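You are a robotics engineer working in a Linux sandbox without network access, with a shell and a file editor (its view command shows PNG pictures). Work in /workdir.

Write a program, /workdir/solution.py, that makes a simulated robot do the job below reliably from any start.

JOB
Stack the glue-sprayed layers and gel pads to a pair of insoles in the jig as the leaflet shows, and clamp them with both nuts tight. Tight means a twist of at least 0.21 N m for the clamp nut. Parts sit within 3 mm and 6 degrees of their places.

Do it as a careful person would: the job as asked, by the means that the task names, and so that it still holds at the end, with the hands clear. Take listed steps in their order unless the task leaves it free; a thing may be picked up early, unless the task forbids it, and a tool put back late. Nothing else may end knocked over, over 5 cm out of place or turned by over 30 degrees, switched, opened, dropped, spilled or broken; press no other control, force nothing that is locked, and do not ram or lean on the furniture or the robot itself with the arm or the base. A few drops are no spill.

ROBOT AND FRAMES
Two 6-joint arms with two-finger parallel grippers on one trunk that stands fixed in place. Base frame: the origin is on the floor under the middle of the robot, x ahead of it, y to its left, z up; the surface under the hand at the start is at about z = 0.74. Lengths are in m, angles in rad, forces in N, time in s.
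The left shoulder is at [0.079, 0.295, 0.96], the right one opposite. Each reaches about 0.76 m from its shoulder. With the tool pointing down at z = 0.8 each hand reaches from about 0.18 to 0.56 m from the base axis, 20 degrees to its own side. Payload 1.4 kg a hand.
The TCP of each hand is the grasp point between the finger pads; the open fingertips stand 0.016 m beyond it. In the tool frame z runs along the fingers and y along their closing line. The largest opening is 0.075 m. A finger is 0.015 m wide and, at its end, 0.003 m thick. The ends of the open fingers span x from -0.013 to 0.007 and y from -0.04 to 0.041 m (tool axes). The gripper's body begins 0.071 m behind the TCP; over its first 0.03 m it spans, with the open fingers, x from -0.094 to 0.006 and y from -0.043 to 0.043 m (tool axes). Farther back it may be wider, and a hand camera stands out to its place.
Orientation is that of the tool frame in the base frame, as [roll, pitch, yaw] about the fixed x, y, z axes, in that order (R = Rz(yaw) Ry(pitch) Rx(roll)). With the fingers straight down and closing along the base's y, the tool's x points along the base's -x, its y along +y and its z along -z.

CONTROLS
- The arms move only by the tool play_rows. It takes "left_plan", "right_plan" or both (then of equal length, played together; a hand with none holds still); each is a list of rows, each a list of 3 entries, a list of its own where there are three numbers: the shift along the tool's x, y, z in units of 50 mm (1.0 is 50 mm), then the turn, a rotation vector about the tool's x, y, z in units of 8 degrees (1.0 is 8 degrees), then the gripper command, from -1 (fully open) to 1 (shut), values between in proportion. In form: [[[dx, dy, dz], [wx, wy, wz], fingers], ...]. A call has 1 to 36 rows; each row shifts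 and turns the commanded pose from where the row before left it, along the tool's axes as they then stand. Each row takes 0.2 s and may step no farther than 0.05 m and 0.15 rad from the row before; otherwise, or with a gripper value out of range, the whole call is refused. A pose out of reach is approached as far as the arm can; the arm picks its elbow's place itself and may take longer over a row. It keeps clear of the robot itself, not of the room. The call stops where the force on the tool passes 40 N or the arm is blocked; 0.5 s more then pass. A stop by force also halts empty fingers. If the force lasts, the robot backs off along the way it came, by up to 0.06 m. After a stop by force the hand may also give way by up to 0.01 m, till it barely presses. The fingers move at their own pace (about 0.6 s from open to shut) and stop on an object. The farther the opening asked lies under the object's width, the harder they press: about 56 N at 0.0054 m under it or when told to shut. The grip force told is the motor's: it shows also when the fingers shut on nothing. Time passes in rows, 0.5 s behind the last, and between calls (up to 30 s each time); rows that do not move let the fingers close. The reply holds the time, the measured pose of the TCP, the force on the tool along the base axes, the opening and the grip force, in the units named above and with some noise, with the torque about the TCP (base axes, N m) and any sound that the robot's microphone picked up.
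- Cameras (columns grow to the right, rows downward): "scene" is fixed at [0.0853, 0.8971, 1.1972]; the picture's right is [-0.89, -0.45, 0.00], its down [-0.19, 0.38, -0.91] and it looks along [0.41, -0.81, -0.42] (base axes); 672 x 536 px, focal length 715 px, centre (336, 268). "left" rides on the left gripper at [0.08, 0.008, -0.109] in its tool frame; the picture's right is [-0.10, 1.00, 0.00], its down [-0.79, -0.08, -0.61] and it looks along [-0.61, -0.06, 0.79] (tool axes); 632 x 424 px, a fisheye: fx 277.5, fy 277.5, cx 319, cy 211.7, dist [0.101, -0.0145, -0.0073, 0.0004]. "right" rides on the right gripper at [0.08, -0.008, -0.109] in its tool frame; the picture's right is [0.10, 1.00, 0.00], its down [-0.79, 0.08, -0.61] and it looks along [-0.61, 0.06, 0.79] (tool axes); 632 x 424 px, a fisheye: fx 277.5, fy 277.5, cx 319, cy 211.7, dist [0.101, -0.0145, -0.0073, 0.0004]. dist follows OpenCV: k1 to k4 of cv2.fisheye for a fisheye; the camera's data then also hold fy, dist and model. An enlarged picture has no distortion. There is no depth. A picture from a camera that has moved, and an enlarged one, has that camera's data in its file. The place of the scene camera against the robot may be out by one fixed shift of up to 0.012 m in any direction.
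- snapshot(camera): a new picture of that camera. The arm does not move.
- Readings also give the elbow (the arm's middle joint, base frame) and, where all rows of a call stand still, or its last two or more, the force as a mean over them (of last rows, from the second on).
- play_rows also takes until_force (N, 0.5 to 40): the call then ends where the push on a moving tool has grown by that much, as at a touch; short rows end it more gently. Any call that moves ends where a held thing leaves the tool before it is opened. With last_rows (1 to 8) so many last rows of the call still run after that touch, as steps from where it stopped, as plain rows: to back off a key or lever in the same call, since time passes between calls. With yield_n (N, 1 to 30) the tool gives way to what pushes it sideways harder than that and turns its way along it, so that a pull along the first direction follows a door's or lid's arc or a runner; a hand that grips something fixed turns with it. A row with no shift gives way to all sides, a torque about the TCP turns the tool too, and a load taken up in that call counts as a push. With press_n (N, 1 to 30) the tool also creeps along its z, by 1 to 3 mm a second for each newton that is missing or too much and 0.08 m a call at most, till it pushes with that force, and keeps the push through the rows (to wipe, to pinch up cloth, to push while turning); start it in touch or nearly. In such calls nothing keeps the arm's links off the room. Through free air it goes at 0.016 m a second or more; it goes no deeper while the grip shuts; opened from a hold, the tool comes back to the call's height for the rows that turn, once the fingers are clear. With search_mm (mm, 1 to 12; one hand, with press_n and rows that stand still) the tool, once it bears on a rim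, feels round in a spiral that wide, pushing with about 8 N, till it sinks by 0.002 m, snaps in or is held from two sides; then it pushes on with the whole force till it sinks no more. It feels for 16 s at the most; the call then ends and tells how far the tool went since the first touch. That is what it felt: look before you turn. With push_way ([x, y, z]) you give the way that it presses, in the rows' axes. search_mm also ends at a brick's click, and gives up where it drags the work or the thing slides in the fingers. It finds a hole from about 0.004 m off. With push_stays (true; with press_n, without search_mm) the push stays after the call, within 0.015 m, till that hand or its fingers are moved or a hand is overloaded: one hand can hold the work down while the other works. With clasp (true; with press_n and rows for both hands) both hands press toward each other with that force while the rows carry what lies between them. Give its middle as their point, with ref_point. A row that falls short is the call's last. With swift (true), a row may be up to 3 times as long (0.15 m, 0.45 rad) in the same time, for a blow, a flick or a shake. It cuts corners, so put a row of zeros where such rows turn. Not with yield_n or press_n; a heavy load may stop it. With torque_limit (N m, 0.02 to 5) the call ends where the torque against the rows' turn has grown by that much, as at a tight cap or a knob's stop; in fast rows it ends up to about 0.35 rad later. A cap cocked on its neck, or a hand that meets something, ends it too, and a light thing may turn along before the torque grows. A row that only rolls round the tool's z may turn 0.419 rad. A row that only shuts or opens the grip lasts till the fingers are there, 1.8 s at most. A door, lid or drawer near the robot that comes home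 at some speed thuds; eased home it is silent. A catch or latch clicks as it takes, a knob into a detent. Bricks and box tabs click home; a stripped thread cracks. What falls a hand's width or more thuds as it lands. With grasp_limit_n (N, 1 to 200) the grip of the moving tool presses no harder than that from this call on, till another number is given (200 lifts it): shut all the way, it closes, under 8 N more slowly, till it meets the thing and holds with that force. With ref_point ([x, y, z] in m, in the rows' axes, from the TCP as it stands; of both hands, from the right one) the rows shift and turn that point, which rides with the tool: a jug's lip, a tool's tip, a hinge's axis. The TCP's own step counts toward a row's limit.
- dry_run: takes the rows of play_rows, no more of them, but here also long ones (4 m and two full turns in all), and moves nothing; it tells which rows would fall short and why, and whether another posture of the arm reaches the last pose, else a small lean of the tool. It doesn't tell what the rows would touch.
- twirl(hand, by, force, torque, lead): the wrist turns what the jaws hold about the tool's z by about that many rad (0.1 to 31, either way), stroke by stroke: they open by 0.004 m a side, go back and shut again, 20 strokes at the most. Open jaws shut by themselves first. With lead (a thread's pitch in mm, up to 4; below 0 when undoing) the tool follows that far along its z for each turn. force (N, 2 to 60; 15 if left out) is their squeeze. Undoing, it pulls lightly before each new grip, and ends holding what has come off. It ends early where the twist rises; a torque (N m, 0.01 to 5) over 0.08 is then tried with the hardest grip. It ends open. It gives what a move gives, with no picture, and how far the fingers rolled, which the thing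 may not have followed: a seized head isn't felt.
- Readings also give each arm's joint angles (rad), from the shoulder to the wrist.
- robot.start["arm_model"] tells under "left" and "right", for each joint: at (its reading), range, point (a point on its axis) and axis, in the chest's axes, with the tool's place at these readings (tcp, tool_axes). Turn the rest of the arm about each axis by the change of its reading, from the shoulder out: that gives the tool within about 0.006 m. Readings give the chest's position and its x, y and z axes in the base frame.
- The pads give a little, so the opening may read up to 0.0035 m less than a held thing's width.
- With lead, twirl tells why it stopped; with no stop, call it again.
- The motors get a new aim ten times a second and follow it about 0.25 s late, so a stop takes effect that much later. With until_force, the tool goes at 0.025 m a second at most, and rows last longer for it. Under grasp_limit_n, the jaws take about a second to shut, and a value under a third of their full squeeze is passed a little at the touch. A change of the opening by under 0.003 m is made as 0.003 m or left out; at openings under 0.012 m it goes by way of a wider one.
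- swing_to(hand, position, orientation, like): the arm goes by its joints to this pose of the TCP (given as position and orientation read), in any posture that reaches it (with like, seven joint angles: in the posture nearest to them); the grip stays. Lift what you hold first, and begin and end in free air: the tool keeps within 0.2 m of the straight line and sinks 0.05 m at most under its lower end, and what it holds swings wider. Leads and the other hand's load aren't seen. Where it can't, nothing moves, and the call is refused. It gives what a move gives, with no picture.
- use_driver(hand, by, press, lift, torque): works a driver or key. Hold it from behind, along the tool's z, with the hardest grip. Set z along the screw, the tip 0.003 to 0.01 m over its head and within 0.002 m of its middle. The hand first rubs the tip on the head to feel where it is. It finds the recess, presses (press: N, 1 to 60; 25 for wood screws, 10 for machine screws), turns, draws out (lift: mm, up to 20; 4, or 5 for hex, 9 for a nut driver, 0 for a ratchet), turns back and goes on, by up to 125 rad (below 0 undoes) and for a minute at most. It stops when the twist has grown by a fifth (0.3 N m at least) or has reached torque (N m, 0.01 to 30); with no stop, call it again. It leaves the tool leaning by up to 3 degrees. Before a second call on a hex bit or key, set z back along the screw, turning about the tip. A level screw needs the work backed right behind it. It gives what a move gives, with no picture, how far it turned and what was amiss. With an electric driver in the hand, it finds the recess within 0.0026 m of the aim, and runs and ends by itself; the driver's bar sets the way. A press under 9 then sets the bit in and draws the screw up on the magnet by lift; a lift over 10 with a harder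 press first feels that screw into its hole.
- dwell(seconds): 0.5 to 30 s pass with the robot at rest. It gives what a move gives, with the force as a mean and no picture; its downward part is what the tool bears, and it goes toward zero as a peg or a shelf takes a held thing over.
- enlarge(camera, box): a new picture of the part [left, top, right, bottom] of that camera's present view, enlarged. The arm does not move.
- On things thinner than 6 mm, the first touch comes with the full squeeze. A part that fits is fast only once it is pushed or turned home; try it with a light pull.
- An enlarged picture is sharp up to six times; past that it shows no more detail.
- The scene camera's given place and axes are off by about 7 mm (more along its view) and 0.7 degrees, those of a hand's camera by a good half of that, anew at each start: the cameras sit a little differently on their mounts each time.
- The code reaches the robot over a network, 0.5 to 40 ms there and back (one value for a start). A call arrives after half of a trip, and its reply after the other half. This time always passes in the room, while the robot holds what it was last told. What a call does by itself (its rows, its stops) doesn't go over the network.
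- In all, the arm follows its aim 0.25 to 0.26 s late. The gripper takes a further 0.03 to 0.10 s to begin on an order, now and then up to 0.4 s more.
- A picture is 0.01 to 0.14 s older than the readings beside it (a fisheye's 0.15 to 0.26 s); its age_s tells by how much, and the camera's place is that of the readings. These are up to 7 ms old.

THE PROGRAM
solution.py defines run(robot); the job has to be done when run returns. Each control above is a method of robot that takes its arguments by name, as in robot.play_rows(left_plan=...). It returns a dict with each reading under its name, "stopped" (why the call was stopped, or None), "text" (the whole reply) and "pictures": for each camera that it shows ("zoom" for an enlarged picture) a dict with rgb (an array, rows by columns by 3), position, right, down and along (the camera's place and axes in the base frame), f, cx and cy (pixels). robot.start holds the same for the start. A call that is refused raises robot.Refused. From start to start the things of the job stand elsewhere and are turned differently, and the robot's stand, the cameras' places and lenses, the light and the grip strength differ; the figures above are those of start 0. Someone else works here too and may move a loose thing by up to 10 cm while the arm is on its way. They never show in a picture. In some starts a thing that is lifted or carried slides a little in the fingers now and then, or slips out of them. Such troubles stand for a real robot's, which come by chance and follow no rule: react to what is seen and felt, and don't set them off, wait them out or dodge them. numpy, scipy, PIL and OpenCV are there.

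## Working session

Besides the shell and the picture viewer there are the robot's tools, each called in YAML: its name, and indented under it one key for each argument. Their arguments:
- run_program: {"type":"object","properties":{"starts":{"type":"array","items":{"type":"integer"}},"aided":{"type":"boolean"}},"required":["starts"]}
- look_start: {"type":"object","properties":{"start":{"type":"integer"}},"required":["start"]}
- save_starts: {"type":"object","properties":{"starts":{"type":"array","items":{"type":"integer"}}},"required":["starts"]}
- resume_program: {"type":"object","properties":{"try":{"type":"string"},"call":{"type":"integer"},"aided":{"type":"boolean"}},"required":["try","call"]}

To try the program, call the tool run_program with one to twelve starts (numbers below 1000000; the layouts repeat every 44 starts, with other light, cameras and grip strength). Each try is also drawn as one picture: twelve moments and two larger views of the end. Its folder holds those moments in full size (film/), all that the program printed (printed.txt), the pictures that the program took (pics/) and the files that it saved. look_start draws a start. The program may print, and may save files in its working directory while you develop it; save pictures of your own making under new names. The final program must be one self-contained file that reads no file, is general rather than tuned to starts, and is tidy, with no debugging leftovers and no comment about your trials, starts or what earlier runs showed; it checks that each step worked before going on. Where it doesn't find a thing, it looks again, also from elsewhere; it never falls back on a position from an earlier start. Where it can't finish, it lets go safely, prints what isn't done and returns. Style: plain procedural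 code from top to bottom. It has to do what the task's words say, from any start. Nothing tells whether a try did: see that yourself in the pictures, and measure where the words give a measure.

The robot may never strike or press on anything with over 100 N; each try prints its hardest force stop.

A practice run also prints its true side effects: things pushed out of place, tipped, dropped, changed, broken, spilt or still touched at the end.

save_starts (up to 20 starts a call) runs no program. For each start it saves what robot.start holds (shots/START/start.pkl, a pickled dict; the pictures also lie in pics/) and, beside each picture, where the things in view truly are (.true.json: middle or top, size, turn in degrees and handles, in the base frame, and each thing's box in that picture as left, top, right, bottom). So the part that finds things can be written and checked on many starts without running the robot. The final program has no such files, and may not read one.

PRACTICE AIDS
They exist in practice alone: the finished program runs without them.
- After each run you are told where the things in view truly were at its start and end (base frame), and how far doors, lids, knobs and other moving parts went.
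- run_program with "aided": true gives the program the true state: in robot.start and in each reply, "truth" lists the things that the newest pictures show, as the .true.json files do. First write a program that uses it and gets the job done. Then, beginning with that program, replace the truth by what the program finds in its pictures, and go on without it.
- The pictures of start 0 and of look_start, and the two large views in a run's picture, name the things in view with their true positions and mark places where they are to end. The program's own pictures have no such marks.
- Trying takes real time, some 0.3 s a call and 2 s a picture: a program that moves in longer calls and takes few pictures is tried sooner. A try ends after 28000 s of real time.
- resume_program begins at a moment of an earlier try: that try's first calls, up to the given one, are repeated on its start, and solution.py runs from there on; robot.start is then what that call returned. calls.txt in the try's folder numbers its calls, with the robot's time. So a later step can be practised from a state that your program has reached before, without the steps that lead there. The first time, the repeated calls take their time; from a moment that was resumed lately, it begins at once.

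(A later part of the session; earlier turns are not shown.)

```bash
cd /workdir; sed -n 305,472p src/steps.py
```

```text
    name = ARMS[hand]["holds"]
    pattern = [(1, 0, 0), (-1, 0, 0), (0, 1, 0), (0, -1, 0), (0.5, 0, 1), (-0.5, 0, -1), (0, 0, 0)]
    ways = np.vstack([np.linspace(a, b, 4)[1:] for a, b in zip([(0, 0, 0)] + pattern, pattern)])
    for size, push, sink in ((1, 0.5, 7), (1.5, 0.6, 5), (2, 0.9, 2), (2.5, 1.1, 2), (2.5, 1.4, 2)):
        height = offset(name, goal)[2]
        if height < 1 + size or (size == 2 and height > 20) or (size > 2 and name != "bar"):
            break
        heights = np.maximum(np.linspace(height, height - sink, len(ways)), 0)
        bear(robot, hand, [(holding_at(hand, goal @ flat(x * MM, y * MM, z * MM, yaw * 0.02 * push)),
                            goal[:3, :3] @ [push * x, push * y, -0.7]) for z, (x, y, yaw) in zip(heights, size * ways)])
        LOG('wiggle', offset(name, goal))
    off = offset(name, goal)
    if np.hypot(*off[:2]) > 8 or off[2] > (4.5 if name == "bar" else 3.5):
        raise Mishap(f"the {name} hasn't gone down over the stud")


def slip_on(robot, hand, top, turned, bore, lean, depth):
    """Puts the held thing's bore over a stud: leaning, it catches the rim, and is righted while it bears on it."""
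    name = ARMS[hand]["holds"]

    def pose(ahead, height, pitch):
        level = top @ frame((ahead * MM, 0, height * MM))
        return holding_at(hand, pitched(level, -bore / 2 * MM, pitch * DEG) @ turned)

    travel(robot, hand, pose(-3.5, 12, lean))
    for height in (12, 3):
        if height < 12:
            move(robot, hand, (pose(-3.5, height, lean), SLOW))
        view = check_load(robot, hand)
        if name == "bar":
            watch_bar(robot, hand, view)
    stand_by(robot, OTHER[hand])
    settle(robot, hand, pose(-3.5, 2, lean), (1.3, 1.2, 2.5))
    for steps in ([(-3.5, 0, lean, 0, 0), (-3.5, -1.5, lean, 0, 0.5), (-3.5, -1.6, lean, 0, 0.8)],
                  [(0, -1.5, lean, 1.4, 1.4)] * 2,
                  [(0, -2, pitch, 0.8, 1.4) for pitch in np.linspace(lean, 0, 7)[1:]],
                  [(0, height, 0, 0, 1) for height in np.linspace(-3, -min(depth, 14), 5)]):
        bear(robot, hand, [(pose(*stop), top[:3, :3] @ [ahead, 0, -down]) for *stop, ahead, down in steps])
        LOG('slip', offset(name, top))
    wiggle_down(robot, hand, raised(top @ turned, -depth * MM))


def take_bar(robot, hand, goals):
    """Takes the bar by its middle; returns the one of the goals (either way round) that the grasp leads to."""
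    bar = THINGS["bar"]
    locate(robot, hand, "bar")
    if bar["pose"][:3, 0] @ (bar["pose"][:3, 3] - ARM_BASE[hand]) < 0:
        bar["pose"] = bar["pose"] @ flat(0, 0, 0, np.pi)
    pick(robot, hand, "bar", *choose_grasp(hand, "bar", [flat(0, 0, 1.5 * MM)], goals))


def lay_bar(robot, hand, name):
    """Puts the bar over both studs and down on the blocks."""
    top = facing(hand, raised(THINGS["jig"]["pose"], STUD_TOP * MM), 2)
    turned = flat(0, 0, 0, np.sign(radial(hand, top[:3, 3]) - yaw_of(top)) * np.pi / 2)
    goal = raised(top @ turned, (LEVEL["bar"] - STUD_TOP) * MM)
    if ARMS[hand]["holds"] != name:
        take_bar(robot, hand, [frame((0.008, 0, 0)) @ goal])
    if np.any(np.abs(offset(name, goal)) > (6, 4, 13, 10, 8, 2)):
        travel(robot, OTHER[hand], in_reach(OTHER[hand], watching(OTHER[hand])))
        slip_on(robot, hand, top, turned, BAR_HOLE, 18, STUD_TOP - LEVEL["bar"])
    else:
        wiggle_down(robot, hand, goal)
    let_go(robot, hand, "jig")
    THINGS[name]["pose"] = raised(goal, offset(name, goal)[2] * MM)
    rise(robot, hand)
    view = look(robot, hand, {name: np.array([0.5 * MM, 0.5 * MM, 3 * MM, 0.04, 0.01, 0.01])})
    ends = (apply(THINGS[name]["pose"], [(0.09, 0, 0), (-0.09, 0, 0)])[:, 2] - goal[2, 3]) / MM
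    LOG('PLACED', name, offset(name, goal), ends, view["seen"][name])
    if not shows(view, name, 0.6):
        lose(name)
    if not shows(view, name, 0.6) or ends.mean() > 4.5 or ends.max() > 7:
        raise Mishap("the bar doesn't lie on the blocks")


def round_nut(name, heading, tilt, depth=4.5):
    """The tool pose that has a nut's head between the fingers, their tips that far (mm) past its middle."""
    return tool_at(middle_of(name), heading, tilt) @ frame((0, 0, depth * MM) - TIP)


def stroke_range(hand):
    """A tilt, and the headings between which the hand can turn a nut on its stud at that tilt."""
    top = stud_top(hand)
    ranges = []
    for tilt in np.arange(0, 46, 4) * DEG:
        ends = []
        for way in (-1, 1):
            headings = radial(hand, top) + way * np.arange(0, 100, 5) * DEG
            free = [reaches(hand, [tool_at(top + [0.004, 0, 0.003], heading, tilt)]) for heading in headings]
            ends.append(headings[max(np.argmin(free + [False]) - 1, 0)])
        if ends[1] - ends[0] > 15 * DEG:
            ranges.append((ends[1] - ends[0] - 2 * tilt, tilt, *ends))
    if not ranges:
        raise Unfinished(f"the {hand} hand can't turn a nut on its stud")
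    return max(ranges)[1:]


def circle(robot, hand, name, heading, tilt, pace, press=0, **options):
    """Takes the tool round the axis of a nut on its stud to the heading, by pace (rad) a row."""
    start = radial(hand, middle_of(name))
    start += wrap(heading_of(tool_pose(hand)) - start)
    shares = np.cumsum([0.3, 0.7] + [1] * int(max(abs(heading - start) / pace - 1, 0)) + [0.7, 0.3])
    headings = start + (heading - start) * shares / shares[-1]
    path = [link_angles(hand)] + [reached_by(hand, round_nut(name, each, tilt)) for each in headings]
    commands = lead(hand, path, [give(hand, q, [0, 0, -press]) for q in path], swift=pace > 0.14)
    return play(robot, {hand: commands}, swift=pace > 0.14, **options)


def nut_height(robot, hand, name):
    """Looks at a nut on its stud; returns its height (mm) over the table."""
    nut = THINGS[name]
    nut.update(on="jig", pose=flat(*stud_top(hand)[:2], nut["pose"][2, 3]))
    free = {name: np.array([0.15 * MM, 0.15 * MM, 2 * MM, 1e-6, 1e-6, 0.2]), "bar": loose(0.5 * MM, 0.01)}
    nearly_down = nut["pose"][2, 3] < TABLE + (LEVEL["nut"] + 3) * MM
    view = look(robot, hand, free, zoom=middle_of(name) if nearly_down else None)
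    refit(view, name, nut["pose"], [0.001, 0.001, 0.01, 0, 0, 0.27], free[name])
    LOG('NUT', view["seen"][name], (nut["pose"][:3, 3] - [*stud_top(hand)[:2], TABLE]) * 1000, THINGS["jig"]["pose"][:2, 3] * 1000, yaw_of(THINGS["jig"]["pose"]) / DEG, lean_of("bar") / DEG, (THINGS["bar"]["pose"][2, 3] - TABLE) * 1000)
    if not shows(view, name, 0.5):
        lose(name)
        raise Mishap(f"the {name} isn't on its stud")
    return (nut["pose"][2, 3] - TABLE) / MM


def grip_nut(robot, hand, name, heading, tilt, squeeze):
    settle(robot, hand, round_nut(name, heading, tilt), (3, 3.5, 2.5))
    set_fingers(robot, hand, 0, grasp_limit_n=squeeze)
    if not feels(hand, name):
        raise Mishap(f"the fingers missed the {name} on its stud")


def stroke(robot, hand, name, heading, tilt, careful):
    """Turns the gripped nut on to the heading and lets go; returns whether it ran freely."""
    options = {"pace": 0.13, "torque_limit": 0.3} if careful else {"pace": 0.26}
    try:
        circle(robot, hand, name, heading, tilt, press=1, **options)
        LOG('stroke', ARMS[hand]["width"] * 1000, miss(hand, round_nut(name, heading, tilt)))
        free = True
    except Mishap:
        free = False
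    set_fingers(robot, hand, NUT_ROOM)
    if careful or not free:
        swing(robot, hand, at_rest(hand, link_angles(hand)))
    return free


def is_tight(robot, hand, name, heading, tilt):
    """Turns a nut on in small steps with the hardest grip; returns whether it bears the twist."""
    nut, twists = THINGS[name], []
    wanted = nut.get("twist", FULL_TWIST)
    grip_nut(robot, hand, name, heading, tilt, 200)
    for k in range(24):
        here, there = [reached_by(hand, round_nut(name, heading - 0.03 * step, tilt)) for step in (k, k + 1)]
        twists.append(play(robot, {hand: [ARMS[hand]["command"] + there - here] * 2})[hand + "_moment"][2])
        if twists[-1] > FULL_TWIST or (k > 6 and twists[-1] < 0.18):
            break
    LOG('TWISTS', twists)
    set_fingers(robot, hand, NUT_ROOM)
    if LEAST_TWIST < max(twists) <= wanted:
        nut["twist"] = max(wanted - 0.04, LEAST_TWIST)
    return max(twists) > wanted


def run_down(robot, hand, name):
    """Turns a nut down its stud, stroke by stroke, to its goal (mm over the table) or until it is tight."""
    nut, (tilt, low, high) = THINGS[name], stroke_range(hand)
    free = not nut["tight"]
    if np.linalg.norm(miss(hand, round_nut(name, high, tilt))) > 12:
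        travel(robot, hand, raised(round_nut(name, (low + 2 * high) / 3, tilt), 0.02), NUT_ROOM)
```

```bash
cd /workdir; cat src/look.py src/find.py
```

```text
# ---------------------------------------------------------------- fitting things to pictures

def lying(shift, turning):
    """The spread of a pose that lies flat."""
    return np.array([shift, shift, 1e-6, 1e-6, 1e-6, turning])


def loose(shift, turning):
    return np.array([shift] * 3 + [turning] * 3)


def move_camera(views, motion):
    """Moves the views' common camera, and with it what its hand holds."""
    for each in views + [thing for thing in THINGS.values() if thing["on"] == views[0]["hand"]]:
        each["pose"] = motion @ each["pose"]


def fit(views, things, names, free, camera, windows=(5, 3)):
    """Adjusts the views' common camera and the free things, within their spreads, to the named things' edges.

    There is one round for each of the windows (px) within which the edges are sought.
    Returns for each thing how many of its edge samples are in sight and the share of them that is matched,
    and the information matrix of the camera's pose.
    """
    spread = np.concatenate([camera, *free.values()])
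    total = np.zeros(len(spread))
    held = [name for name in things if things[name]["on"] == views[0]["hand"]]
    groups = {name: carried_by(name) for name in free}
    for turn_number, reach in enumerate(windows):
        if turn_number % 2 == 0:
            edges = [(view, name, rows) for view in views
                     for name, rows in visible_edges(view, things, names).items() if len(rows)]
        if not edges:
            return {name: (0, 0.0) for name in names}, np.zeros((6, 6))
        eye = views[0]["pose"]
        blocks, offsets = [], []
        for view, name, rows in edges:
            points, gradient, shift, noise = measure(view, things[name]["pose"], rows, reach)
            movers = [(-1.0 * (name not in held), eye)] + [(name in groups[n], things[n]["pose"]) for n in free]
            blocks.append(np.hstack([sign * np.hstack([gradient, np.cross(points - T[:3, 3], gradient)])
                                     for sign, T in movers]) / noise[:, None])
            offsets.append(np.nan_to_num(shift / noise, nan=1e4))
        A, b, step = np.vstack(blocks), np.concatenate(offsets), np.zeros(len(spread))
        for k in range(7):
            weighted = A.T / (1 + ((b - A @ step) / max(1, reach * 0.65 ** k)) ** 2) ** 2
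            step = np.linalg.solve(weighted @ A + np.diag(spread ** -2), weighted @ b - total / spread ** 2)
        total += step
        for name, own in zip(free, step[6:].reshape(-1, 6)):
            shift_thing(name, displaced(things[name]["pose"], own) @ inverse(things[name]["pose"]))
        move_camera(views, displaced(eye, step[:6]) @ inverse(eye))
    owner = np.concatenate([[name] * len(rows) for _, name, rows in edges])
    close = np.abs(b - A @ step) < 1.5
    counts = {name: int(np.sum(owner == name)) for name in names}
    return ({name: (count, close[owner == name].sum() / max(count, 1)) for name, count in counts.items()},
            (weighted @ A)[:6, :6])


def take_view(robot, hand, at=None, size=160, margin=3, wait=0.4):
    """A picture by the hand's camera, with its true pose as far as known; with at, enlarged round that point."""
    arm = ARMS[hand]
    time.sleep(wait)
    if at is None:
        view = make_view(robot.snapshot(camera=hand)["pictures"][hand])
    else:
        wide = {**arm["lens"], "pose": tool_pose(hand) @ camera_mount(hand)}
        corner = np.clip(project(wide, at) - size / 2, 0, wide["size"] - size).astype(int)
        view = make_view(robot.enlarge(camera=hand, box=np.r_[corner, corner + size].tolist())["pictures"]["zoom"])
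    read, J = forward(hand, arm["joints"])
    note_joints(hand, arm["joints"] + np.linalg.solve(J, difference(view["pose"] @ inverse(arm["mount"]), read)))
    view.update(hand=hand, pose=tool_pose(hand) @ camera_mount(hand))
    prepare(view)
    if margin:
        mask_hand(view, tool_pose(hand), arm["width"], margin if at is None else 2 * margin)
    return view


def trust_view(view):
    """Takes the tool's place, and that of what it holds, from a fitted view."""
    hand = view["hand"]
    tool = view["pose"] @ inverse(camera_mount(hand))
    ARMS[hand]["rest"] = tool @ inverse(modelled_tool(hand, link_angles(hand)))
    if ARMS[hand]["holds"]:
        ARMS[hand]["grip"] = inverse(tool) @ THINGS[ARMS[hand]["holds"]]["pose"]


def learn_arm(view):
    ARMS[view["hand"]]["sightings"].append((link_angles(view["hand"]), view["pose"]))
    calibrate(view["hand"])


def learn_fingers(robot, hand):
    """Measures how the camera sits on the hand from the outlines of the fingers."""
    arm = ARMS[hand]
    view = take_view(robot, hand, apply(tool_pose(hand), (0, 0, -0.015)), 230, margin=0, wait=0)
    view["pose"] = camera_mount(hand)
    fingers = {"fingers": {"shape": fingers_shape(arm["width"]), "pose": np.eye(4), "on": None}}
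    for spread in (12 * MM, 3 * MM):
        view["pose"] = inverse(search([view], fingers, ["fingers"], np.eye(4), loose(spread, 0))[0]) @ view["pose"]
    seen, sureness = fit([view], fingers, ["fingers"], {}, loose(4 * MM, 0.008), (8, 5, 3, 3))
    LOG('fingers', hand, seen, difference(view["pose"], arm["mount"]) * 1000)
    if seen["fingers"][1] < 0.6:
        return False
    sureness = np.linalg.inv(np.linalg.inv(sureness) + np.diag(loose(0.1 * MM, 0.0005) ** 2))
    before, sure_before = arm["fingers"]
    both = sure_before @ before + sureness @ difference(view["pose"], arm["mount"])
    arm["fingers"] = (np.linalg.solve(sure_before + sureness, both), sure_before + sureness)
    calibrate(hand)
    return True


# ---------------------------------------------------------------- finding loose things

# What sets each kind off from its surroundings: weights of the logarithms of red, green and blue.
TINT = {"board": (1.2, -1, 0), "foam": (-0.6, 1, 0), "cover": (-1, -0.3, 0.9), "block": (1, 0, -0.7),
        "heel": (-1, 0, 1), "arch": (1, -1.4, 0.4), "ball": (1, 0, -1), "toe": (-0.7, 1, -0.3),
        "bar": (1, -1.6, 0.6), "nut": (-0.6, 1.6, -1)}
CELL = 2 * MM


def is_small(name):
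    return kind_of(name) in (*PAD_SIZE, "nut")


def is_round(name):
    return is_small(name) and kind_of(name) != "arch"


def middle_of(name):
    return apply(THINGS[name]["pose"], (0, 0, np.mean(THINGS[name]["shape"]["slabs"][0]["z"])))


def lean_of(name):
    return np.arccos(np.clip(THINGS[name]["pose"][2, 2], -1, 1))


def shows(view, name, share=0.55):
    return view["seen"][name][0] > 12 and view["seen"][name][1] > share


def lose(name):
    """Takes a thing out of the model until it is found again, near where it last was."""
    if "sought at" not in THINGS[name]:
        THINGS[name].update({"sought at": middle_of(name), "pose": frame((-1, 0, 0)), "on": None})


def refit(view, name, pivot, extent, spread):
    """Seeks a thing that the view doesn't show well within the extent round its pose."""
    if not shows(view, name, 0.7):
        shift_thing(name, search([view], THINGS, [name], pivot, extent, 3000)[0])
        view["seen"].update(fit([view], THINGS, [name], {name: spread}, STEADY / 100)[0])
        trust_view(view)


def best_fit(view, name, guesses, spread, windows):
    """Fits a thing from each of the guesses and keeps the best; returns the share of its edges that is matched."""
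    thing, results = THINGS[name], []
    for thing["pose"] in guesses:
        count, share = fit([view], THINGS, [name], {name: spread}, STEADY / 1000, windows)[0][name]
        results.append(((share - 0.7) * count, share, thing["pose"]))
    _, share, thing["pose"] = max(results, key=lambda result: result[0])
    return share


def colour_seeds(view, name, middle, half, count):
    """(Contrast, place, yaw) of the spots within half (m) of the middle that have the thing's colour and outline."""
    outline = THINGS[name]["shape"]["slabs"][0]
    border = int(np.linalg.norm(outline["points"], axis=1).max() / CELL) + 6
    nx, ny = (np.array(half) / CELL).astype(int) + border
    grid = np.dstack([*np.mgrid[-nx:nx + 1, -ny:ny + 1] * CELL + np.reshape(middle[:2], (2, 1, 1)),
                      np.full((2 * nx + 1, 2 * ny + 1), TABLE + 0.016)])
    pixels = project(view, grid)
    twins = [THINGS[other] for other in THINGS if kind_of(other) == kind_of(name)]
    eye = view["pose"][:3, 3]
    taken = hidden(eye + 1.2 * (grid.reshape(-1, 3) - eye), eye, twins).reshape(grid.shape[:2])
    usable = (sample(view["free"], pixels) > 250) & (cv2.dilate(taken.astype(np.uint8), np.ones((3, 3))) == 0)
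    if not usable.any():
        return []
    tint = np.log(sample(view["smooth"], pixels) + 12) @ np.float32(TINT[kind_of(name)])
    tint[~usable] = np.median(tint[usable])
    wider = cv2.getStructuringElement(cv2.MORPH_ELLIPSE, (int(np.ptp(outline["points"][:, 1]) / CELL) + 10,) * 2)
    tint = cv2.morphologyEx(cv2.GaussianBlur(tint, (0, 0), 1), cv2.MORPH_TOPHAT, wider) * usable
    patch = np.dstack(np.mgrid[-border:border + 1, -border:border + 1]) * CELL
    yaws, scores = np.arange(0, 2 * np.pi, 4 / border), []
    for yaw in yaws:
        inside = (depth_inside(outline, patch @ turn((0, 0, yaw))[:2, :2]) > 0).astype(np.float32)
        ring = cv2.dilate(inside, np.ones((9, 9))) - cv2.dilate(inside, np.ones((3, 3)))
        scores.append(cv2.filter2D(tint, -1, inside / inside.sum() - ring / ring.sum())[border:-border, border:-border])
    best, seeds = np.max(scores, 0), []
    for _ in range(count):
        i, j = np.unravel_index(best.argmax(), best.shape)
        yaw = yaws[np.argmax([score[i, j] for score in scores])]
        seeds.append((float(best[i, j]), grid[i + border, j + border], yaw))
        cv2.ellipse(best, (int(j), int(i)), (min(border, 18), border), -yaw / DEG, 0, 360, -1, -1)
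    return seeds


def best_match(views, name, guesses, spread, tries):
    """Sets the thing to the pose, near one of the guesses, that fits the views best; returns how well it fits."""
    thing, results = THINGS[name], []
    middle = frame((0, 0, thing["shape"]["slabs"][0]["z"][1] * 0.7))
    others = {other: THINGS[other] for other in THINGS if kind_of(other) == "nut" or other == name}
    for share, keep in ((1, 4), (0.4, 2), (0.15, 1)):
        results = []
        for thing["pose"] in guesses:
            motion, score = search(views, others, [name], thing["pose"] @ middle, np.multiply(spread, share), tries)
            results.append((score, motion @ thing["pose"]))
        results.sort(key=lambda result: -result[0])
        guesses = [pose for _, pose in results[:keep]]
    thing["pose"] = guesses[0]
    return results[0][0]


def guesses_at(name, middle, yaw):
    """Poses in which a thing with its middle about there may lie; a nut may also be tipped to any side."""
    if kind_of(name) != "nut":
        return [flat(*middle + [0, 0, dz * MM], yaw) for dz in (-14, -4, 6)]
    turns = [(0, 0), (0, 180)] + [(way, tip) for tip in (45, 90, 130) for way in range(0, 360, 45)]
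    return [frame(middle, turn((0, 0, way * DEG)) @ turn((0, tip * DEG, 0))) @ frame((0, 0, -HEAD_MIDDLE))
            for way, tip in turns]


def crossing(views, points):
    """The point nearest to the sight lines from the views through the points."""
    eyes = [view["pose"][:3, 3] for view in views]
    across = [np.eye(3) - np.outer(unit(point - eye), unit(point - eye)) for point, eye in zip(points, eyes)]
    return np.linalg.solve(sum(across), sum(A @ eye for A, eye in zip(across, eyes)))


def ground_under(name):
    """The heights at which the thing may rest where it is: on the table, or on other things."""
    heights = [TABLE]
    for other, thing in THINGS.items():
        part = thing["shape"]["slabs"][0]
        if other != name and depth_inside(part, apply(inverse(thing["pose"]), middle_of(name))[:2]) > 0:
            tops = {"tray": (TRAY_TOP, RAIL_TOP), "jig": (PLATE_TOP,)}.get(kind_of(other), (part["z"][1] / MM,))
            heights += [thing["pose"][2, 3] + top * MM for top in tops]
    return np.array(heights)


def is_mistaken(view, name):
    """Whether the thing, as now placed, would just cover another loose thing in the view."""
    def sight_lines(each):
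        half, top = 0 if is_small(each) else 0.09, THINGS[each]["shape"]["slabs"][0]["z"][1]
        return unit(apply(THINGS[each]["pose"], [(-half, 0, top), (half, 0, top)]) - view["pose"][:3, 3])

    return any(np.abs(sight_lines(other) - sight_lines(name)).max() < 0.025
               for other in THINGS if other not in [name, *carried_by("jig")] and kind_of(other) != "tray")


def examine(robot, hand, name, place):
    """Looks at the place from two sides, and finds how the thing would lie there; returns how well that fits."""
    small, thing, views, seeds = is_small(name), THINGS[name], [], []
    for side in (-35, 35):
        heading = radial(hand, place) + side * DEG
        travel(robot, hand, in_reach(hand, tool_at(place + [0, 0, 0.085 if small else 0.14], heading, 0)))
        view = look(robot, hand)
        seeds += colour_seeds(view, name, place, (0.03, 0.03), 1)
        if len(seeds) == len(views):
            return 0
        views.append(take_view(robot, hand, seeds[-1][1], 110, wait=0) if small else view)
    middle = crossing(views, [seed[1] for seed in seeds])
    middle[2] = np.clip(middle[2], TABLE + 0.008, TABLE + 0.07)
    spread = [0.007, 0.007, 0.007, 0.4, 0.4, 0.27] if small else [0.02, 0.01, 0.008, 0.2, 0.12, 0.1]
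    best_match(views, name, guesses_at(name, middle, max(seeds, key=lambda seed: seed[0])[2]), spread, 600)
    for view in views:
        fit([view], THINGS, [name], {}, STEADY, (8, 5, 3))
    score = best_match(views, name, [thing["pose"]], np.multiply(spread, 0.4), 600)
    count, _ = fit(views, THINGS, [name], {name: loose(2 * MM, 0.1)}, STEADY / 100, (8, 5, 3, 3))[0][name]
    LOG('EXAMINE', name, [s[0] for s in seeds], (middle - middle_of(name)) * 1000, score, count, _, (thing["pose"][:3, 3] - [0, 0, TABLE]) * 1000, 'lean', lean_of(name) / DEG, yaw_of(thing["pose"]) / DEG)
    SHOW(views[-1])
    if lean_of(name) < 30 * DEG:
        leaning, top = thing["pose"], np.array([0, 0, thing["shape"]["slabs"][0]["z"][1]])
        guess = flat(*apply(leaning, top) - top, yaw_of(leaning))
        level = best_match(views, name, [guess], np.multiply(spread, (1, 1, 1, 0, 0, 1)), 1500)
        drop = thing["pose"][2, 3] - ground_under(name)
        LOG('level', level, drop * 1000)
        if level < score - 0.08 and leaning[2, 2] < np.cos((7 if small else 2) * DEG):
            thing["pose"] = leaning
        elif np.abs(drop).min() < 4 * MM or drop[0] < 0:
            thing["pose"] = raised(thing["pose"], -drop[np.abs(drop).argmin()])
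        score = max(score, level)
    return score if count > 40 and not is_mistaken(views[0], name) else 0


def likely_places(view, name, station, expected):
    """The two spots in the view that look most like the thing, in colour and outline."""
    places, nowhere = [], THINGS[name]["pose"]
    for contrast, place, yaw in colour_seeds(view, name, station, (0.16, 0.16), 10 if is_small(name) else 5):
        if contrast > 0.05 and np.linalg.norm((place - ARM_BASE[view["hand"]])[:2]) < 0.69:
            guess = flat(*place - [0, 0, 0.01], yaw)
            outline = best_match([view], name, [guess], [0.012, 0.008, 0.008, 0, 0, 0.1], 400)
            LOG('seed', name, contrast, outline, place[:2] * 1000, is_mistaken(view, name))
            if not is_mistaken(view, name):
                places.append((np.log(contrast) + 3 * outline - 4 * np.linalg.norm((place - expected)[:2]), place))
    THINGS[name]["pose"] = nowhere
    return [place for _, place in sorted(places, key=lambda each: -each[0])[:2]]


def locate(robot, hand, name):
    """Seeks a lost thing from several stations, round where it was last and on the way that it was carried."""
    thing = THINGS[name]
    if "sought at" not in thing:
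        return
    last, nowhere = thing["sought at"], thing["pose"]
    first = thing.get("taken from", frame(last))[:3, 3]
    spots = [last, first, (first + last) / 2] if np.linalg.norm((first - last)[:2]) > 0.08 else [last]
    stations = ((0, 0, 0), (0, 0.09, -40), (0, -0.09, 40), (-0.1, 0, 0), (0.08, 0, 60), (0.08, 0, -60))
    for number, (x, y, heading) in enumerate(stations):
        for spot in spots:
            station = np.array([spot[0] + x, spot[1] + y, TABLE + 0.17])
            travel(robot, hand, in_reach(hand, tool_at(station, radial(hand, station) + heading * DEG, 0)), 0.02)
            for place in likely_places(look(robot, hand), name, station, spot):
                if examine(robot, hand, name, place) > 0.7 - 0.03 * number:
                    del thing["sought at"]
                    return
                thing["pose"] = nowhere
    raise Unfinished(f"the {name} isn't found")
```

```bash
cd /workdir; cat src/handle.py src/edges.py
```

```text
# ---------------------------------------------------------------- picking up and letting go

TIP_HALF = 5.5 * MM
# Where the sides of a sole are parallel: x and y (mm) and their direction (degrees).
WAIST, HEEL = (-34, -3.5, 9.5), (-60, -7, 5.5)
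# The opening read in the grip (mm), the room added for going down round the thing (mm) and the squeeze (N).
GRIPS = {"board": (48.3, 12, 10), "foam": (48.3, 12, 10), "cover": (48.3, 12, 10), "block": (47.5, 18, 40),
         "heel": (27.2, 13, 15), "arch": (15.2, 13, 15), "ball": (31.2, 13, 15), "toe": (19.2, 13, 15),
         "bar": (21, 15, 45), "nut": (28, 15, 30)}


def tips_at(place, tilt):
    """The tool pose with the fingertips' middle over the place, their lowest corner level with it."""
    lean = frame((0, 0, TIP_HALF * abs(np.sin(tilt))), pointing(0, tilt))
    return place @ lean @ frame(-TIP)


def pitched(pose, x, angle):
    """The pose with its far end raised by turning it about its own point x."""
    return pose @ frame((x, 0, 0), turn((0, -angle, 0))) @ frame((-x, 0, 0))


def offset(name, pose):
    """Shift (mm) and turn (degrees) of a thing from a pose, in the axes of that pose."""
    return difference(inverse(pose) @ THINGS[name]["pose"], np.eye(4)) / loose(MM, DEG)


def reaches(hand, poses, margin=0.07):
    """Whether the hand gets to these poses from above."""
    return all(joints_for(hand, raised(pose, dz), margin) is not None for pose in poses for dz in (0, 0.05))


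def least_tilted(hand, point, heading, way):
    """The least tilted tool pose with the fingertips at the point, from which the hand can go on along the way."""
    for margin, tilt in product((0.07, 0.04), range(0, 50, 2)):
        pose = tips_at(flat(*point, heading), tilt * DEG)
        if reaches(hand, [pose, frame(way) @ pose], margin):
            return pose
    raise Mishap(f"the {hand} hand doesn't reach {np.round(point, 3)}")


def obstacles(name):
    """Points (x, y, z, radius) on the pins and the upper rims of all else that is near a thing."""
    rows = []
    for thing in [THINGS[other] for other in THINGS if other != name]:
        for x, y, radius, z0, z1 in thing["shape"]["rods"]:
            rows += [[*apply(thing["pose"], (x, y, z)), radius] for z in np.arange(z1 - radius, z0, -3 * MM)]
        for part in thing["shape"]["slabs"]:
            rows += [[*point, -1.5 * MM] for point in apply(thing["pose"], part["points"] + [0, 0, part["z"][1]])]
    rows = np.array(rows)
    return rows[np.linalg.norm(rows[:, :3] - middle_of(name), axis=1) < 0.13]


def snag(name, tool, others):
    """How deep (mm) the fingers, opened round the thing with the tool there, would run into the obstacles."""
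    width, room, _ = GRIPS[kind_of(name)]
    x, y, z = (apply(inverse(tool), others[:, :3]) - TIP).T / MM
    depths = np.min([-z, 5.5 - x, x + 5.5 - 0.9 * z, np.abs(y) - width / 2 - 3,
                     (width + room) / 2 + 3 - 0.27 * z - np.abs(y)], axis=0)
    return np.max(depths + others[:, 3] / MM, initial=0)


def awkwardness(hand, name, tool, others):
    """What speaks against taking a thing with the tool there, in degrees of tilt.

    That is a snag for the fingers, a nearly straight elbow, or an earlier miss from about the same pose.
    """
    q = joints_for(hand, tool, 0.04)
    if q is None:
        return np.inf
    tried = sum(np.linalg.norm(difference(tool, pose) / loose(0.015, 0.2)) < 1
                for pose in THINGS[name].get("tried", []))
    return 20 * snag(name, tool, others) + 25 * max(-0.63 - q[2], 0) + 20 * tried


def choose_grasp(hand, name, places, goals):
    """The handiest tool pose, at one of the places in the thing's frame, that can bring it to the goals.

    Also returns the twist that the closing fingers give the thing where they can't stand square to it.
    """
    others, choices = obstacles(name), []
    for rank, place in enumerate(places):
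        pivot, step = (np.eye(4), 25) if is_round(name) else (place, 6)
        for count in range(-3, 4):
            twist = pivot @ flat(0, 0, 0, count * step * DEG) @ inverse(pivot)
            for tilt in range(0, 48, 2):
                grasp = tips_at(place, tilt * DEG)
                cost = awkwardness(hand, name, THINGS[name]["pose"] @ twist @ grasp, others)
                choices.append((cost + tilt + 16 * abs(count) + 55 * (rank // 2), grasp, twist))
    choices.sort(key=lambda choice: choice[0])
    for margin in (0.07, 0.04):
        for cost, grasp, twist in choices:
            if reaches(hand, [pose @ grasp for pose in [THINGS[name]["pose"] @ twist, *goals]], margin):
                LOG('grasp', name, np.arccos(-grasp[2, 2]) / DEG, yaw_of(twist) / DEG, apply(grasp, TIP)[0] / MM, cost)
                return grasp, twist
    raise Mishap(f"the {hand} hand can't reach the {name} and its place")


def feels(hand, name):
    return abs(ARMS[hand]["width"] / MM - GRIPS[kind_of(name)][0]) < (2.5 if is_small(name) else 5)


def confirm(robot, hand, name):
    """Measures where a lying thing is, and loses it if it has been moved away."""
    spread = lying(2 * MM, 1e-6 if is_round(name) and kind_of(name) != "nut" else 0.03)
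    view = look(robot, hand, {name: spread})
    refit(view, name, THINGS[name]["pose"], 6 * spread * (spread > 1e-5), spread)
    LOG('BEFORE', name, view["seen"][name])
    if not shows(view, name):
        lose(name)
        raise Mishap(f"the {name} isn't where it was")


def pick(robot, hand, name, grasp, twist=np.eye(4)):
    """Takes a thing, with the tool at the grasp (a pose in the thing's frame)."""
    arm, thing = ARMS[hand], THINGS[name]
    width, room, squeeze = GRIPS[kind_of(name)]
    above = raised(thing["pose"] @ twist @ grasp, thing["shape"]["slabs"][0]["z"][1] + 0.012)
    thing.setdefault("tried", []).append(thing["pose"] @ twist @ grasp)
    travel(robot, hand, above, (width + room) * MM)
    confirm(robot, hand, name)
    move(robot, hand, (thing["pose"] @ twist @ grasp, SLOW))
    settle(robot, hand, thing["pose"] @ twist @ grasp, (1.5, 1.6, 0.8) if is_small(name) else (4, 2.5, 1.5))
    set_fingers(robot, hand, 0, grasp_limit_n=squeeze)
    LOG('GRIP', name, arm["width"] * 1000)
    if not feels(hand, name):
        set_fingers(robot, hand, (width + room) * MM)
        lose(name)
        raise Mishap(f"the fingers missed the {name}")
    grip = inverse(tool_pose(hand)) @ thing["pose"] @ twist
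    arm.update(holds=name, grasp=grasp, grip=frame((0, -apply(grip @ grasp, TIP)[1], 0)) @ grip)
    thing.update(on=hand, tried=[])
    if "taken from" not in thing or np.abs(offset(name, THINGS["jig"]["pose"])[:2]).max() > 115:
        thing["taken from"] = thing["pose"] @ twist


def holding_at(hand, pose):
    """The tool pose that puts the held thing at the pose."""
    return pose @ inverse(ARMS[hand]["grip"])


def square_up(hand):
    """Keeps of a held thing's turn in the grip only what the two flat fingers leave free."""
    arm = ARMS[hand]
    top = np.array([0, 0, THINGS[arm["holds"]]["shape"]["slabs"][0]["z"][1]])
    kept = turn_vector((arm["grasp"] @ arm["grip"])[:3, :3]) * [kind_of(arm["holds"]) in PAD_SIZE, 1, 0]
    arm["grip"] = frame(apply(arm["grip"], top), arm["grasp"][:3, :3].T @ turn(kept)) @ frame(-top)
    note_joints(hand, arm["joints"])


def check_load(robot, hand, beside=None):
    """Measures how the held thing sits in the fingers, also where it has slid in them."""
    arm, name = ARMS[hand], ARMS[hand]["holds"]
    pad = kind_of(name) in PAD_SIZE
    grip, spread = arm["grip"], loose(1 * MM, 0.06) if pad else loose(2 * MM, 0.03)
    view = look(robot, hand, {name: spread, **(beside or {})}, zoom=middle_of(name) if pad else None)
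    if not shows(view, name, 0.9 if pad else 0.7):
        pivot = tool_pose(hand) @ frame(0.8 * TIP)
        guesses, THINGS[name]["pose"] = [THINGS[name]["pose"]], tool_pose(hand) @ grip
        for extent in ([0.003, 0.001, 0.002, 0.05, 0.08, 0.03], [0.012, 0.002, 0.006, 0.1, 0.3, 0.1]):
            guesses.append(search([view], THINGS, [name], pivot, extent, 3000)[0] @ THINGS[name]["pose"])
        view["seen"][name] = (view["seen"][name][0], best_fit(view, name, guesses, spread, (7, 4, 3)))
        trust_view(view)
    if is_small(name) or name == "bar":
        square_up(hand)
    LOG('LOAD', name, view["seen"][name], difference(arm["grip"] @ arm["grasp"] @ frame(TIP), frame(TIP)) / loose(MM, DEG), arm["width"] * 1000)
    if not (feels(hand, name) and shows(view, name, 0.45)):
        raise Mishap(f"the {name} doesn't sit right in the fingers")
    return view


def let_go(robot, hand, support=None, room=8):
    name = ARMS[hand]["holds"]
    THINGS[name]["on"], ARMS[hand]["holds"] = support, None
    set_fingers(robot, hand, min(ARMS[hand]["width"] + room * MM, 0.075))


def put_down(robot, hand, pose):
    """Sets the held thing down on the table or a tray."""
    name = ARMS[hand]["holds"]
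    travel(robot, hand, holding_at(hand, raised(pose, 0.02)))
    check_load(robot, hand)
    move(robot, hand, (holding_at(hand, raised(pose, -1 * MM)), SLOW))
    LOG('PUT', name, offset(name, pose))
    let_go(robot, hand, room=14)
    THINGS[name]["pose"] = frame(np.r_[THINGS[name]["pose"][:2, 3], pose[2, 3]], pose[:3, :3])


def put_back(robot, hand):
    """Lets go of the held thing where it last lay outside the jig."""
    name = ARMS[hand]["holds"]
    travel(robot, hand, raised(THINGS[name]["taken from"] @ ARMS[hand]["grasp"], 2 * MM))
    let_go(robot, hand, room=14)
    lose(name)


# ---------------------------------------------------------------- model edges and what hides them

def model_edges(thing, eye):
    """Edge samples of a thing that face the eye, in its own frame.

    Rows hold the point, the edge's direction, the way (m along z) to the twin rim, 1 for a printed line,
    and how blunt the edge is (m).
    """
    eye = apply(inverse(thing["pose"]), eye)
    rows = []

    def add(points, along, blunt, twin=0.0, printed=0.0):
        rows.append(np.column_stack([points, along, np.tile([twin, printed, blunt], (len(points), 1))]))

    for part in thing["shape"]["slabs"]:
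        points, along, (z0, z1) = part["points"], part["along"], part["z"]
        front = np.cross(eye - points, along)[:, 2] > 0
        for z, other in ((z1, z0), (z0, z1)):
            add(points[front] + [0, 0, z], along[front], part["blunt"], other - z)
            if (eye[2] - z) * (z - other) > 0:
                add(points[~front] + [0, 0, z], along[~front], part["blunt"])
    for x, y, radius, z0, z1 in thing["shape"]["rods"]:
        across = unit(np.array([y - eye[1], eye[0] - x, 0])) * radius
        axis = np.array([(x, y, z) for z in np.arange(z0 + 2 * MM, z1 - 4 * MM, 3 * MM)])
        add(np.vstack([axis + across, axis - across]), np.tile([0, 0, 1.0], (2 * len(axis), 1)), 0.5 * MM)
    for points, along, printed in thing["shape"]["lines"]:
        add(points, along, 0.1 * MM, printed=printed)
    return np.vstack(rows)


def depth_inside(part, xy):
    """How far (m) points lie within the footprint of a slab."""
    cell = np.round((xy - part["corner"]) * 4 / MM).astype(int)
    rows, columns = part["depth"].shape
    return part["depth"][np.clip(cell[..., 1], 0, rows - 1), np.clip(cell[..., 0], 0, columns - 1)]


def hidden(points, eye, things):
    """Which points lie behind one of the things, seen from the eye."""
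    out = np.zeros(len(points), bool)
    for thing in things:
        back = inverse(thing["pose"])
        p = apply(back, points)
        way = apply(back, eye) - p
        climb = np.where(np.abs(way[:, 2]) < 1e-6, 1e-6, way[:, 2])
        start = 0.7 * MM / np.linalg.norm(way, axis=1)
        for part in thing["shape"]["slabs"]:
            z0, z1 = part["z"]
            for z in np.linspace(z0, z1, 2 + int((z1 - z0) / (4 * MM))):
                t = (z - p[:, 2]) / climb
                k = np.flatnonzero((t > start) & (t < 1) & ~out)
                out[k] = depth_inside(part, p[k, :2] + t[k, None] * way[k, :2]) > 0.6 * MM
        for x, y, radius, z0, z1 in thing["shape"]["rods"]:
            to_rod = [x, y] - p[:, :2]
            t = np.sum(to_rod * way[:, :2], 1) / np.maximum(np.sum(way[:, :2] ** 2, 1), 1e-9)
            t = np.clip(t, 0, np.maximum((z1 - p[:, 2]) / climb, 0))
            near = np.linalg.norm(to_rod - t[:, None] * way[:, :2], axis=1) < radius + 0.7 * MM
            out |= near & (t > 0) & (np.linalg.norm(to_rod, axis=1) > radius + 0.1 * MM)
    return out


def in_sight(view, points, things):
    free = sample(view["free"], project(view, points)[None])[0] > 250
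    free[free] = ~hidden(points[free], view["pose"][:3, 3], things)
    return free


def visible_edges(view, things, names):
    """The edge samples of the named things that the view can show."""
    edges = [model_edges(things[name], view["pose"][:3, 3]) for name in names]
    points = np.vstack([apply(things[name]["pose"], rows[:, :3]) for name, rows in zip(names, edges)])
    seen = np.split(in_sight(view, points, things.values()), np.cumsum([len(rows) for rows in edges])[:-1])
    return {name: rows[keep] for name, rows, keep in zip(names, edges, seen)}


def mask_hand(view, tool, width, margin):
    """Marks the pixels that the fingers and the gripper's body cover, and a margin (px) round them."""
    cover = np.zeros_like(view["free"])
    root = [(9, 27, -61), (9, 24, -72), (0, 10, -120), (0, -40, -120), (-45, -40, -34), (-45, 2, -34)]
    corners = np.array(FINGER_FRONT[::-1] + FINGER_END + FINGER_BACK + root) * MM + [0, width / 2, 0]
    outline = np.linspace(corners, np.roll(corners, -1, 0), 6, axis=1).reshape(-1, 3)
    for side in (1, -1):
        pixels = project(view, apply(tool, outline * [1, side, 1]))
        cv2.fillPoly(cover, [np.round(np.clip(pixels, -5000, 5000)).astype(np.int32)], 1)
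    view["free"][cv2.dilate(cover, np.ones((2 * margin + 1,) * 2, np.uint8)) > 0] = 0


# ---------------------------------------------------------------- matching edges

def prepare(view):
    """Adds the smoothed picture, its noise level and the mask of usable pixels."""
    view["smooth"] = cv2.GaussianBlur(view["rgb"].astype(np.float32), (0, 0), 0.8)
    rows, columns = view["rgb"].shape[:2]
    view["free"] = np.zeros((rows, columns), np.uint8)
    view["free"][4:-4, 4:-4] = 255
    if view["dist"] is not None:
        v, u = np.ogrid[:rows, :columns]
        view["free"][np.hypot(u - view["centre"][0], v - view["centre"][1]) > 1.12 * view["f"]] = 0
    slope = np.linalg.norm(np.diff(view["smooth"][::3], axis=1)[:, ::3], axis=2)
    view["noise"] = max(float(np.median(slope)), 0.4)
    return view


def edge_distances(view):
    """For eight edge directions, each pixel's distance to the nearest such edge."""
    if "distances" not in view:
        image = cv2.GaussianBlur(view["smooth"], (0, 0), 0.7)
        gain = 100 / (image.mean(2, keepdims=True) + 40)
        dx, dy = cv2.Sobel(image, cv2.CV_32F, 1, 0) * gain, cv2.Sobel(image, cv2.CV_32F, 0, 1) * gain
        edge = cv2.Canny(dx.astype(np.int16), dy.astype(np.int16), 12, 26, L2gradient=True) > 0
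        edge &= view["free"] > 0
        normal = 0.5 * np.arctan2(2 * (dx * dy).sum(2), (dx * dx - dy * dy).sum(2))
        sector = (normal / np.pi * 8 + 4) % 8
        view["distances"] = np.array([
            cv2.distanceTransform((~(edge & (np.abs((sector - k + 4) % 8 - 4) < 1.0))).astype(np.uint8), cv2.DIST_L2, 3)
            for k in range(8)])
    return view["distances"]


def match_scores(view, points, along, motions, width):
    """How well edge samples (base frame) lie on the picture's edges after each of the rigid motions."""
    T = (inverse(view["pose"]) @ motions).astype(np.float32)
    both = np.vstack([points, points + along * MM]).astype(np.float32)
    here, there = np.split(to_pixels(view, both @ T[:, :3, :3].transpose(0, 2, 1) + T[:, None, :3, 3]), 2, axis=1)
    sector = np.round(np.arctan2(*np.moveaxis(there - here, 2, 0)[::-1]) / np.pi * 8).astype(int) % 8
    rows, columns = view["free"].shape
    u = np.clip(np.round(here[..., 0]), 0, columns - 1).astype(int)
    v = np.clip(np.round(here[..., 1]), 0, rows - 1).astype(int)
    closeness = 1 / (1 + (edge_distances(view)[sector, v, u] / width) ** 2)
    return np.where(view["free"][v, u] > 0, closeness, 0.3).mean(1)


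def motions_about(pivot, steps):
    """Rigid motions from steps (shift and turn in the axes of the pivot frame)."""
    M = np.tile(np.eye(4), (len(steps), 1, 1))
    M[:, :3, :3] = Rotation.from_rotvec(steps[:, 3:]).as_matrix()
    M[:, :3, 3] = steps[:, :3]
    return pivot @ M @ inverse(pivot)


def search(views, things, names, pivot, spread, tries=1200):
    """The common rigid motion of the named things, within the spread, that best fits the views."""
    samples = []
    for view in views:
        edges = visible_edges(view, things, names)
        points = np.vstack([apply(things[name]["pose"], rows[:, :3]) for name, rows in edges.items()])
        along = np.vstack([rows[:, 3:6] @ things[name]["pose"][:3, :3].T for name, rows in edges.items()])
        if len(points) >= 10:
            nearness = 1 / np.linalg.norm(points - view["pose"][:3, 3], axis=1)
            some = RANDOM.choice(len(points), min(len(points), 260), replace=False, p=nearness / nearness.sum())
            samples.append((view, points[some], along[some]))
    if not samples:
        return np.eye(4), 0.0
    spread = np.asarray(spread, float)
    steps = np.vstack([np.zeros(6), RANDOM.uniform(-1, 1, (tries, 6)) * spread])
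    scatter = 1.3 * tries ** (-1 / np.count_nonzero(spread))
    for width, keep in ((8, 40), (6, 25), (4, 15), (3, 8), (2, 5), (1.5, 3), (1.5, 1)):
        motions = motions_about(pivot, steps)
        scores = np.concatenate([
            np.average([match_scores(*s, batch, width) for s in samples], 0, [len(s[1]) for s in samples])
            for batch in np.array_split(motions, 1 + len(motions) // 250)])
        best = steps[np.argsort(-scores)[:keep]]
        noise = RANDOM.normal(size=(400, 6)) * RANDOM.uniform(0.2, 1, (400, 1))
        steps = np.vstack([best, best[np.arange(400) % keep] + noise * spread * scatter])
        scatter *= 0.65
    return motions_about(pivot, best)[0], float(scores.max())


def find_edges(view, pixels, normals, line_width, reach):
    """Offset (px) along each normal to the likeliest edge or printed line (width > 0), and whether there is one."""
    steps = np.arange(-reach - 5, reach + 5.1, 0.5)
    line = pixels[:, None] + steps[:, None] * normals[:, None]
    sideways = normals[:, None, ::-1] * [1.2, -1.2]
    profile = sum(sample(view["smooth"], line + k * sideways) for k in (-1, 0, 1)) / 3
    middle = np.arange(8, len(steps) - 8)
    slope = np.linalg.norm(profile[:, middle + 1] - profile[:, middle - 1], axis=2)
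    grey, flank = profile.mean(2), np.clip(np.round(1.3 * line_width), 3, 8).astype(int)[:, None]
    trough = np.minimum(*[np.take_along_axis(grey, middle + k * flank, 1) for k in (-1, 1)]) - grey[:, middle]
    strength = np.where(line_width[:, None] > 0, 2 * trough, slope)
    strength = (strength[:, :-2] + 2 * strength[:, 1:-1] + strength[:, 2:]) / 4
    before, here, after = strength[:, :-2], strength[:, 1:-1], strength[:, 2:]
    peak = (here > before) & (here >= after) & (here > 0.8 + 1.5 * view["noise"])
    score = np.where(peak, np.sqrt(np.abs(here)) / (1 + (steps[10:-10] / (0.6 * reach)) ** 2), 0)
    k = np.arange(len(pixels)), score.argmax(1)
    shift = 0.25 * (after[k] - before[k]) / np.maximum(2 * here[k] - before[k] - after[k], 1e-6)
    return steps[10:-10][k[1]] + np.clip(shift, -0.5, 0.5), score[k] > 0


def measure(view, pose, rows, reach):
    """Matches edge samples of a thing at a pose.

    Returns their points, the gradient of the offset by a point's shift, the offsets (NaN: no edge) and their spread.
    """
    points = apply(pose, rows[:, :3])
    pixels = project(view, points)
    gradient = (project(view, points[:, None] + 1e-5 * np.eye(3)) - pixels[:, None]) / 1e-5
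    normals = unit(np.einsum("nk,nkj->nj", rows[:, 3:6] @ pose[:3, :3].T, gradient))[:, ::-1] * [1, -1]
    gradient = np.einsum("nkj,nj->nk", gradient, normals)
    scale = np.linalg.norm(gradient, axis=1)
    line_width = rows[:, 7] * 0.8 * MM * np.linalg.norm(np.cross(gradient, pose[:3, 2]), axis=1)
    shift, found = find_edges(view, pixels, normals, line_width, reach)
    twin = gradient @ pose[:3, 2] * rows[:, 6]
    twin = np.where(np.abs(twin) < 3.5, twin, 0)
    spread = np.sqrt(0.25 + (0.6 * twin) ** 2 + (scale * rows[:, 8]) ** 2)
    return points, gradient, np.where(found, shift - twin / 2, np.nan), spread
```

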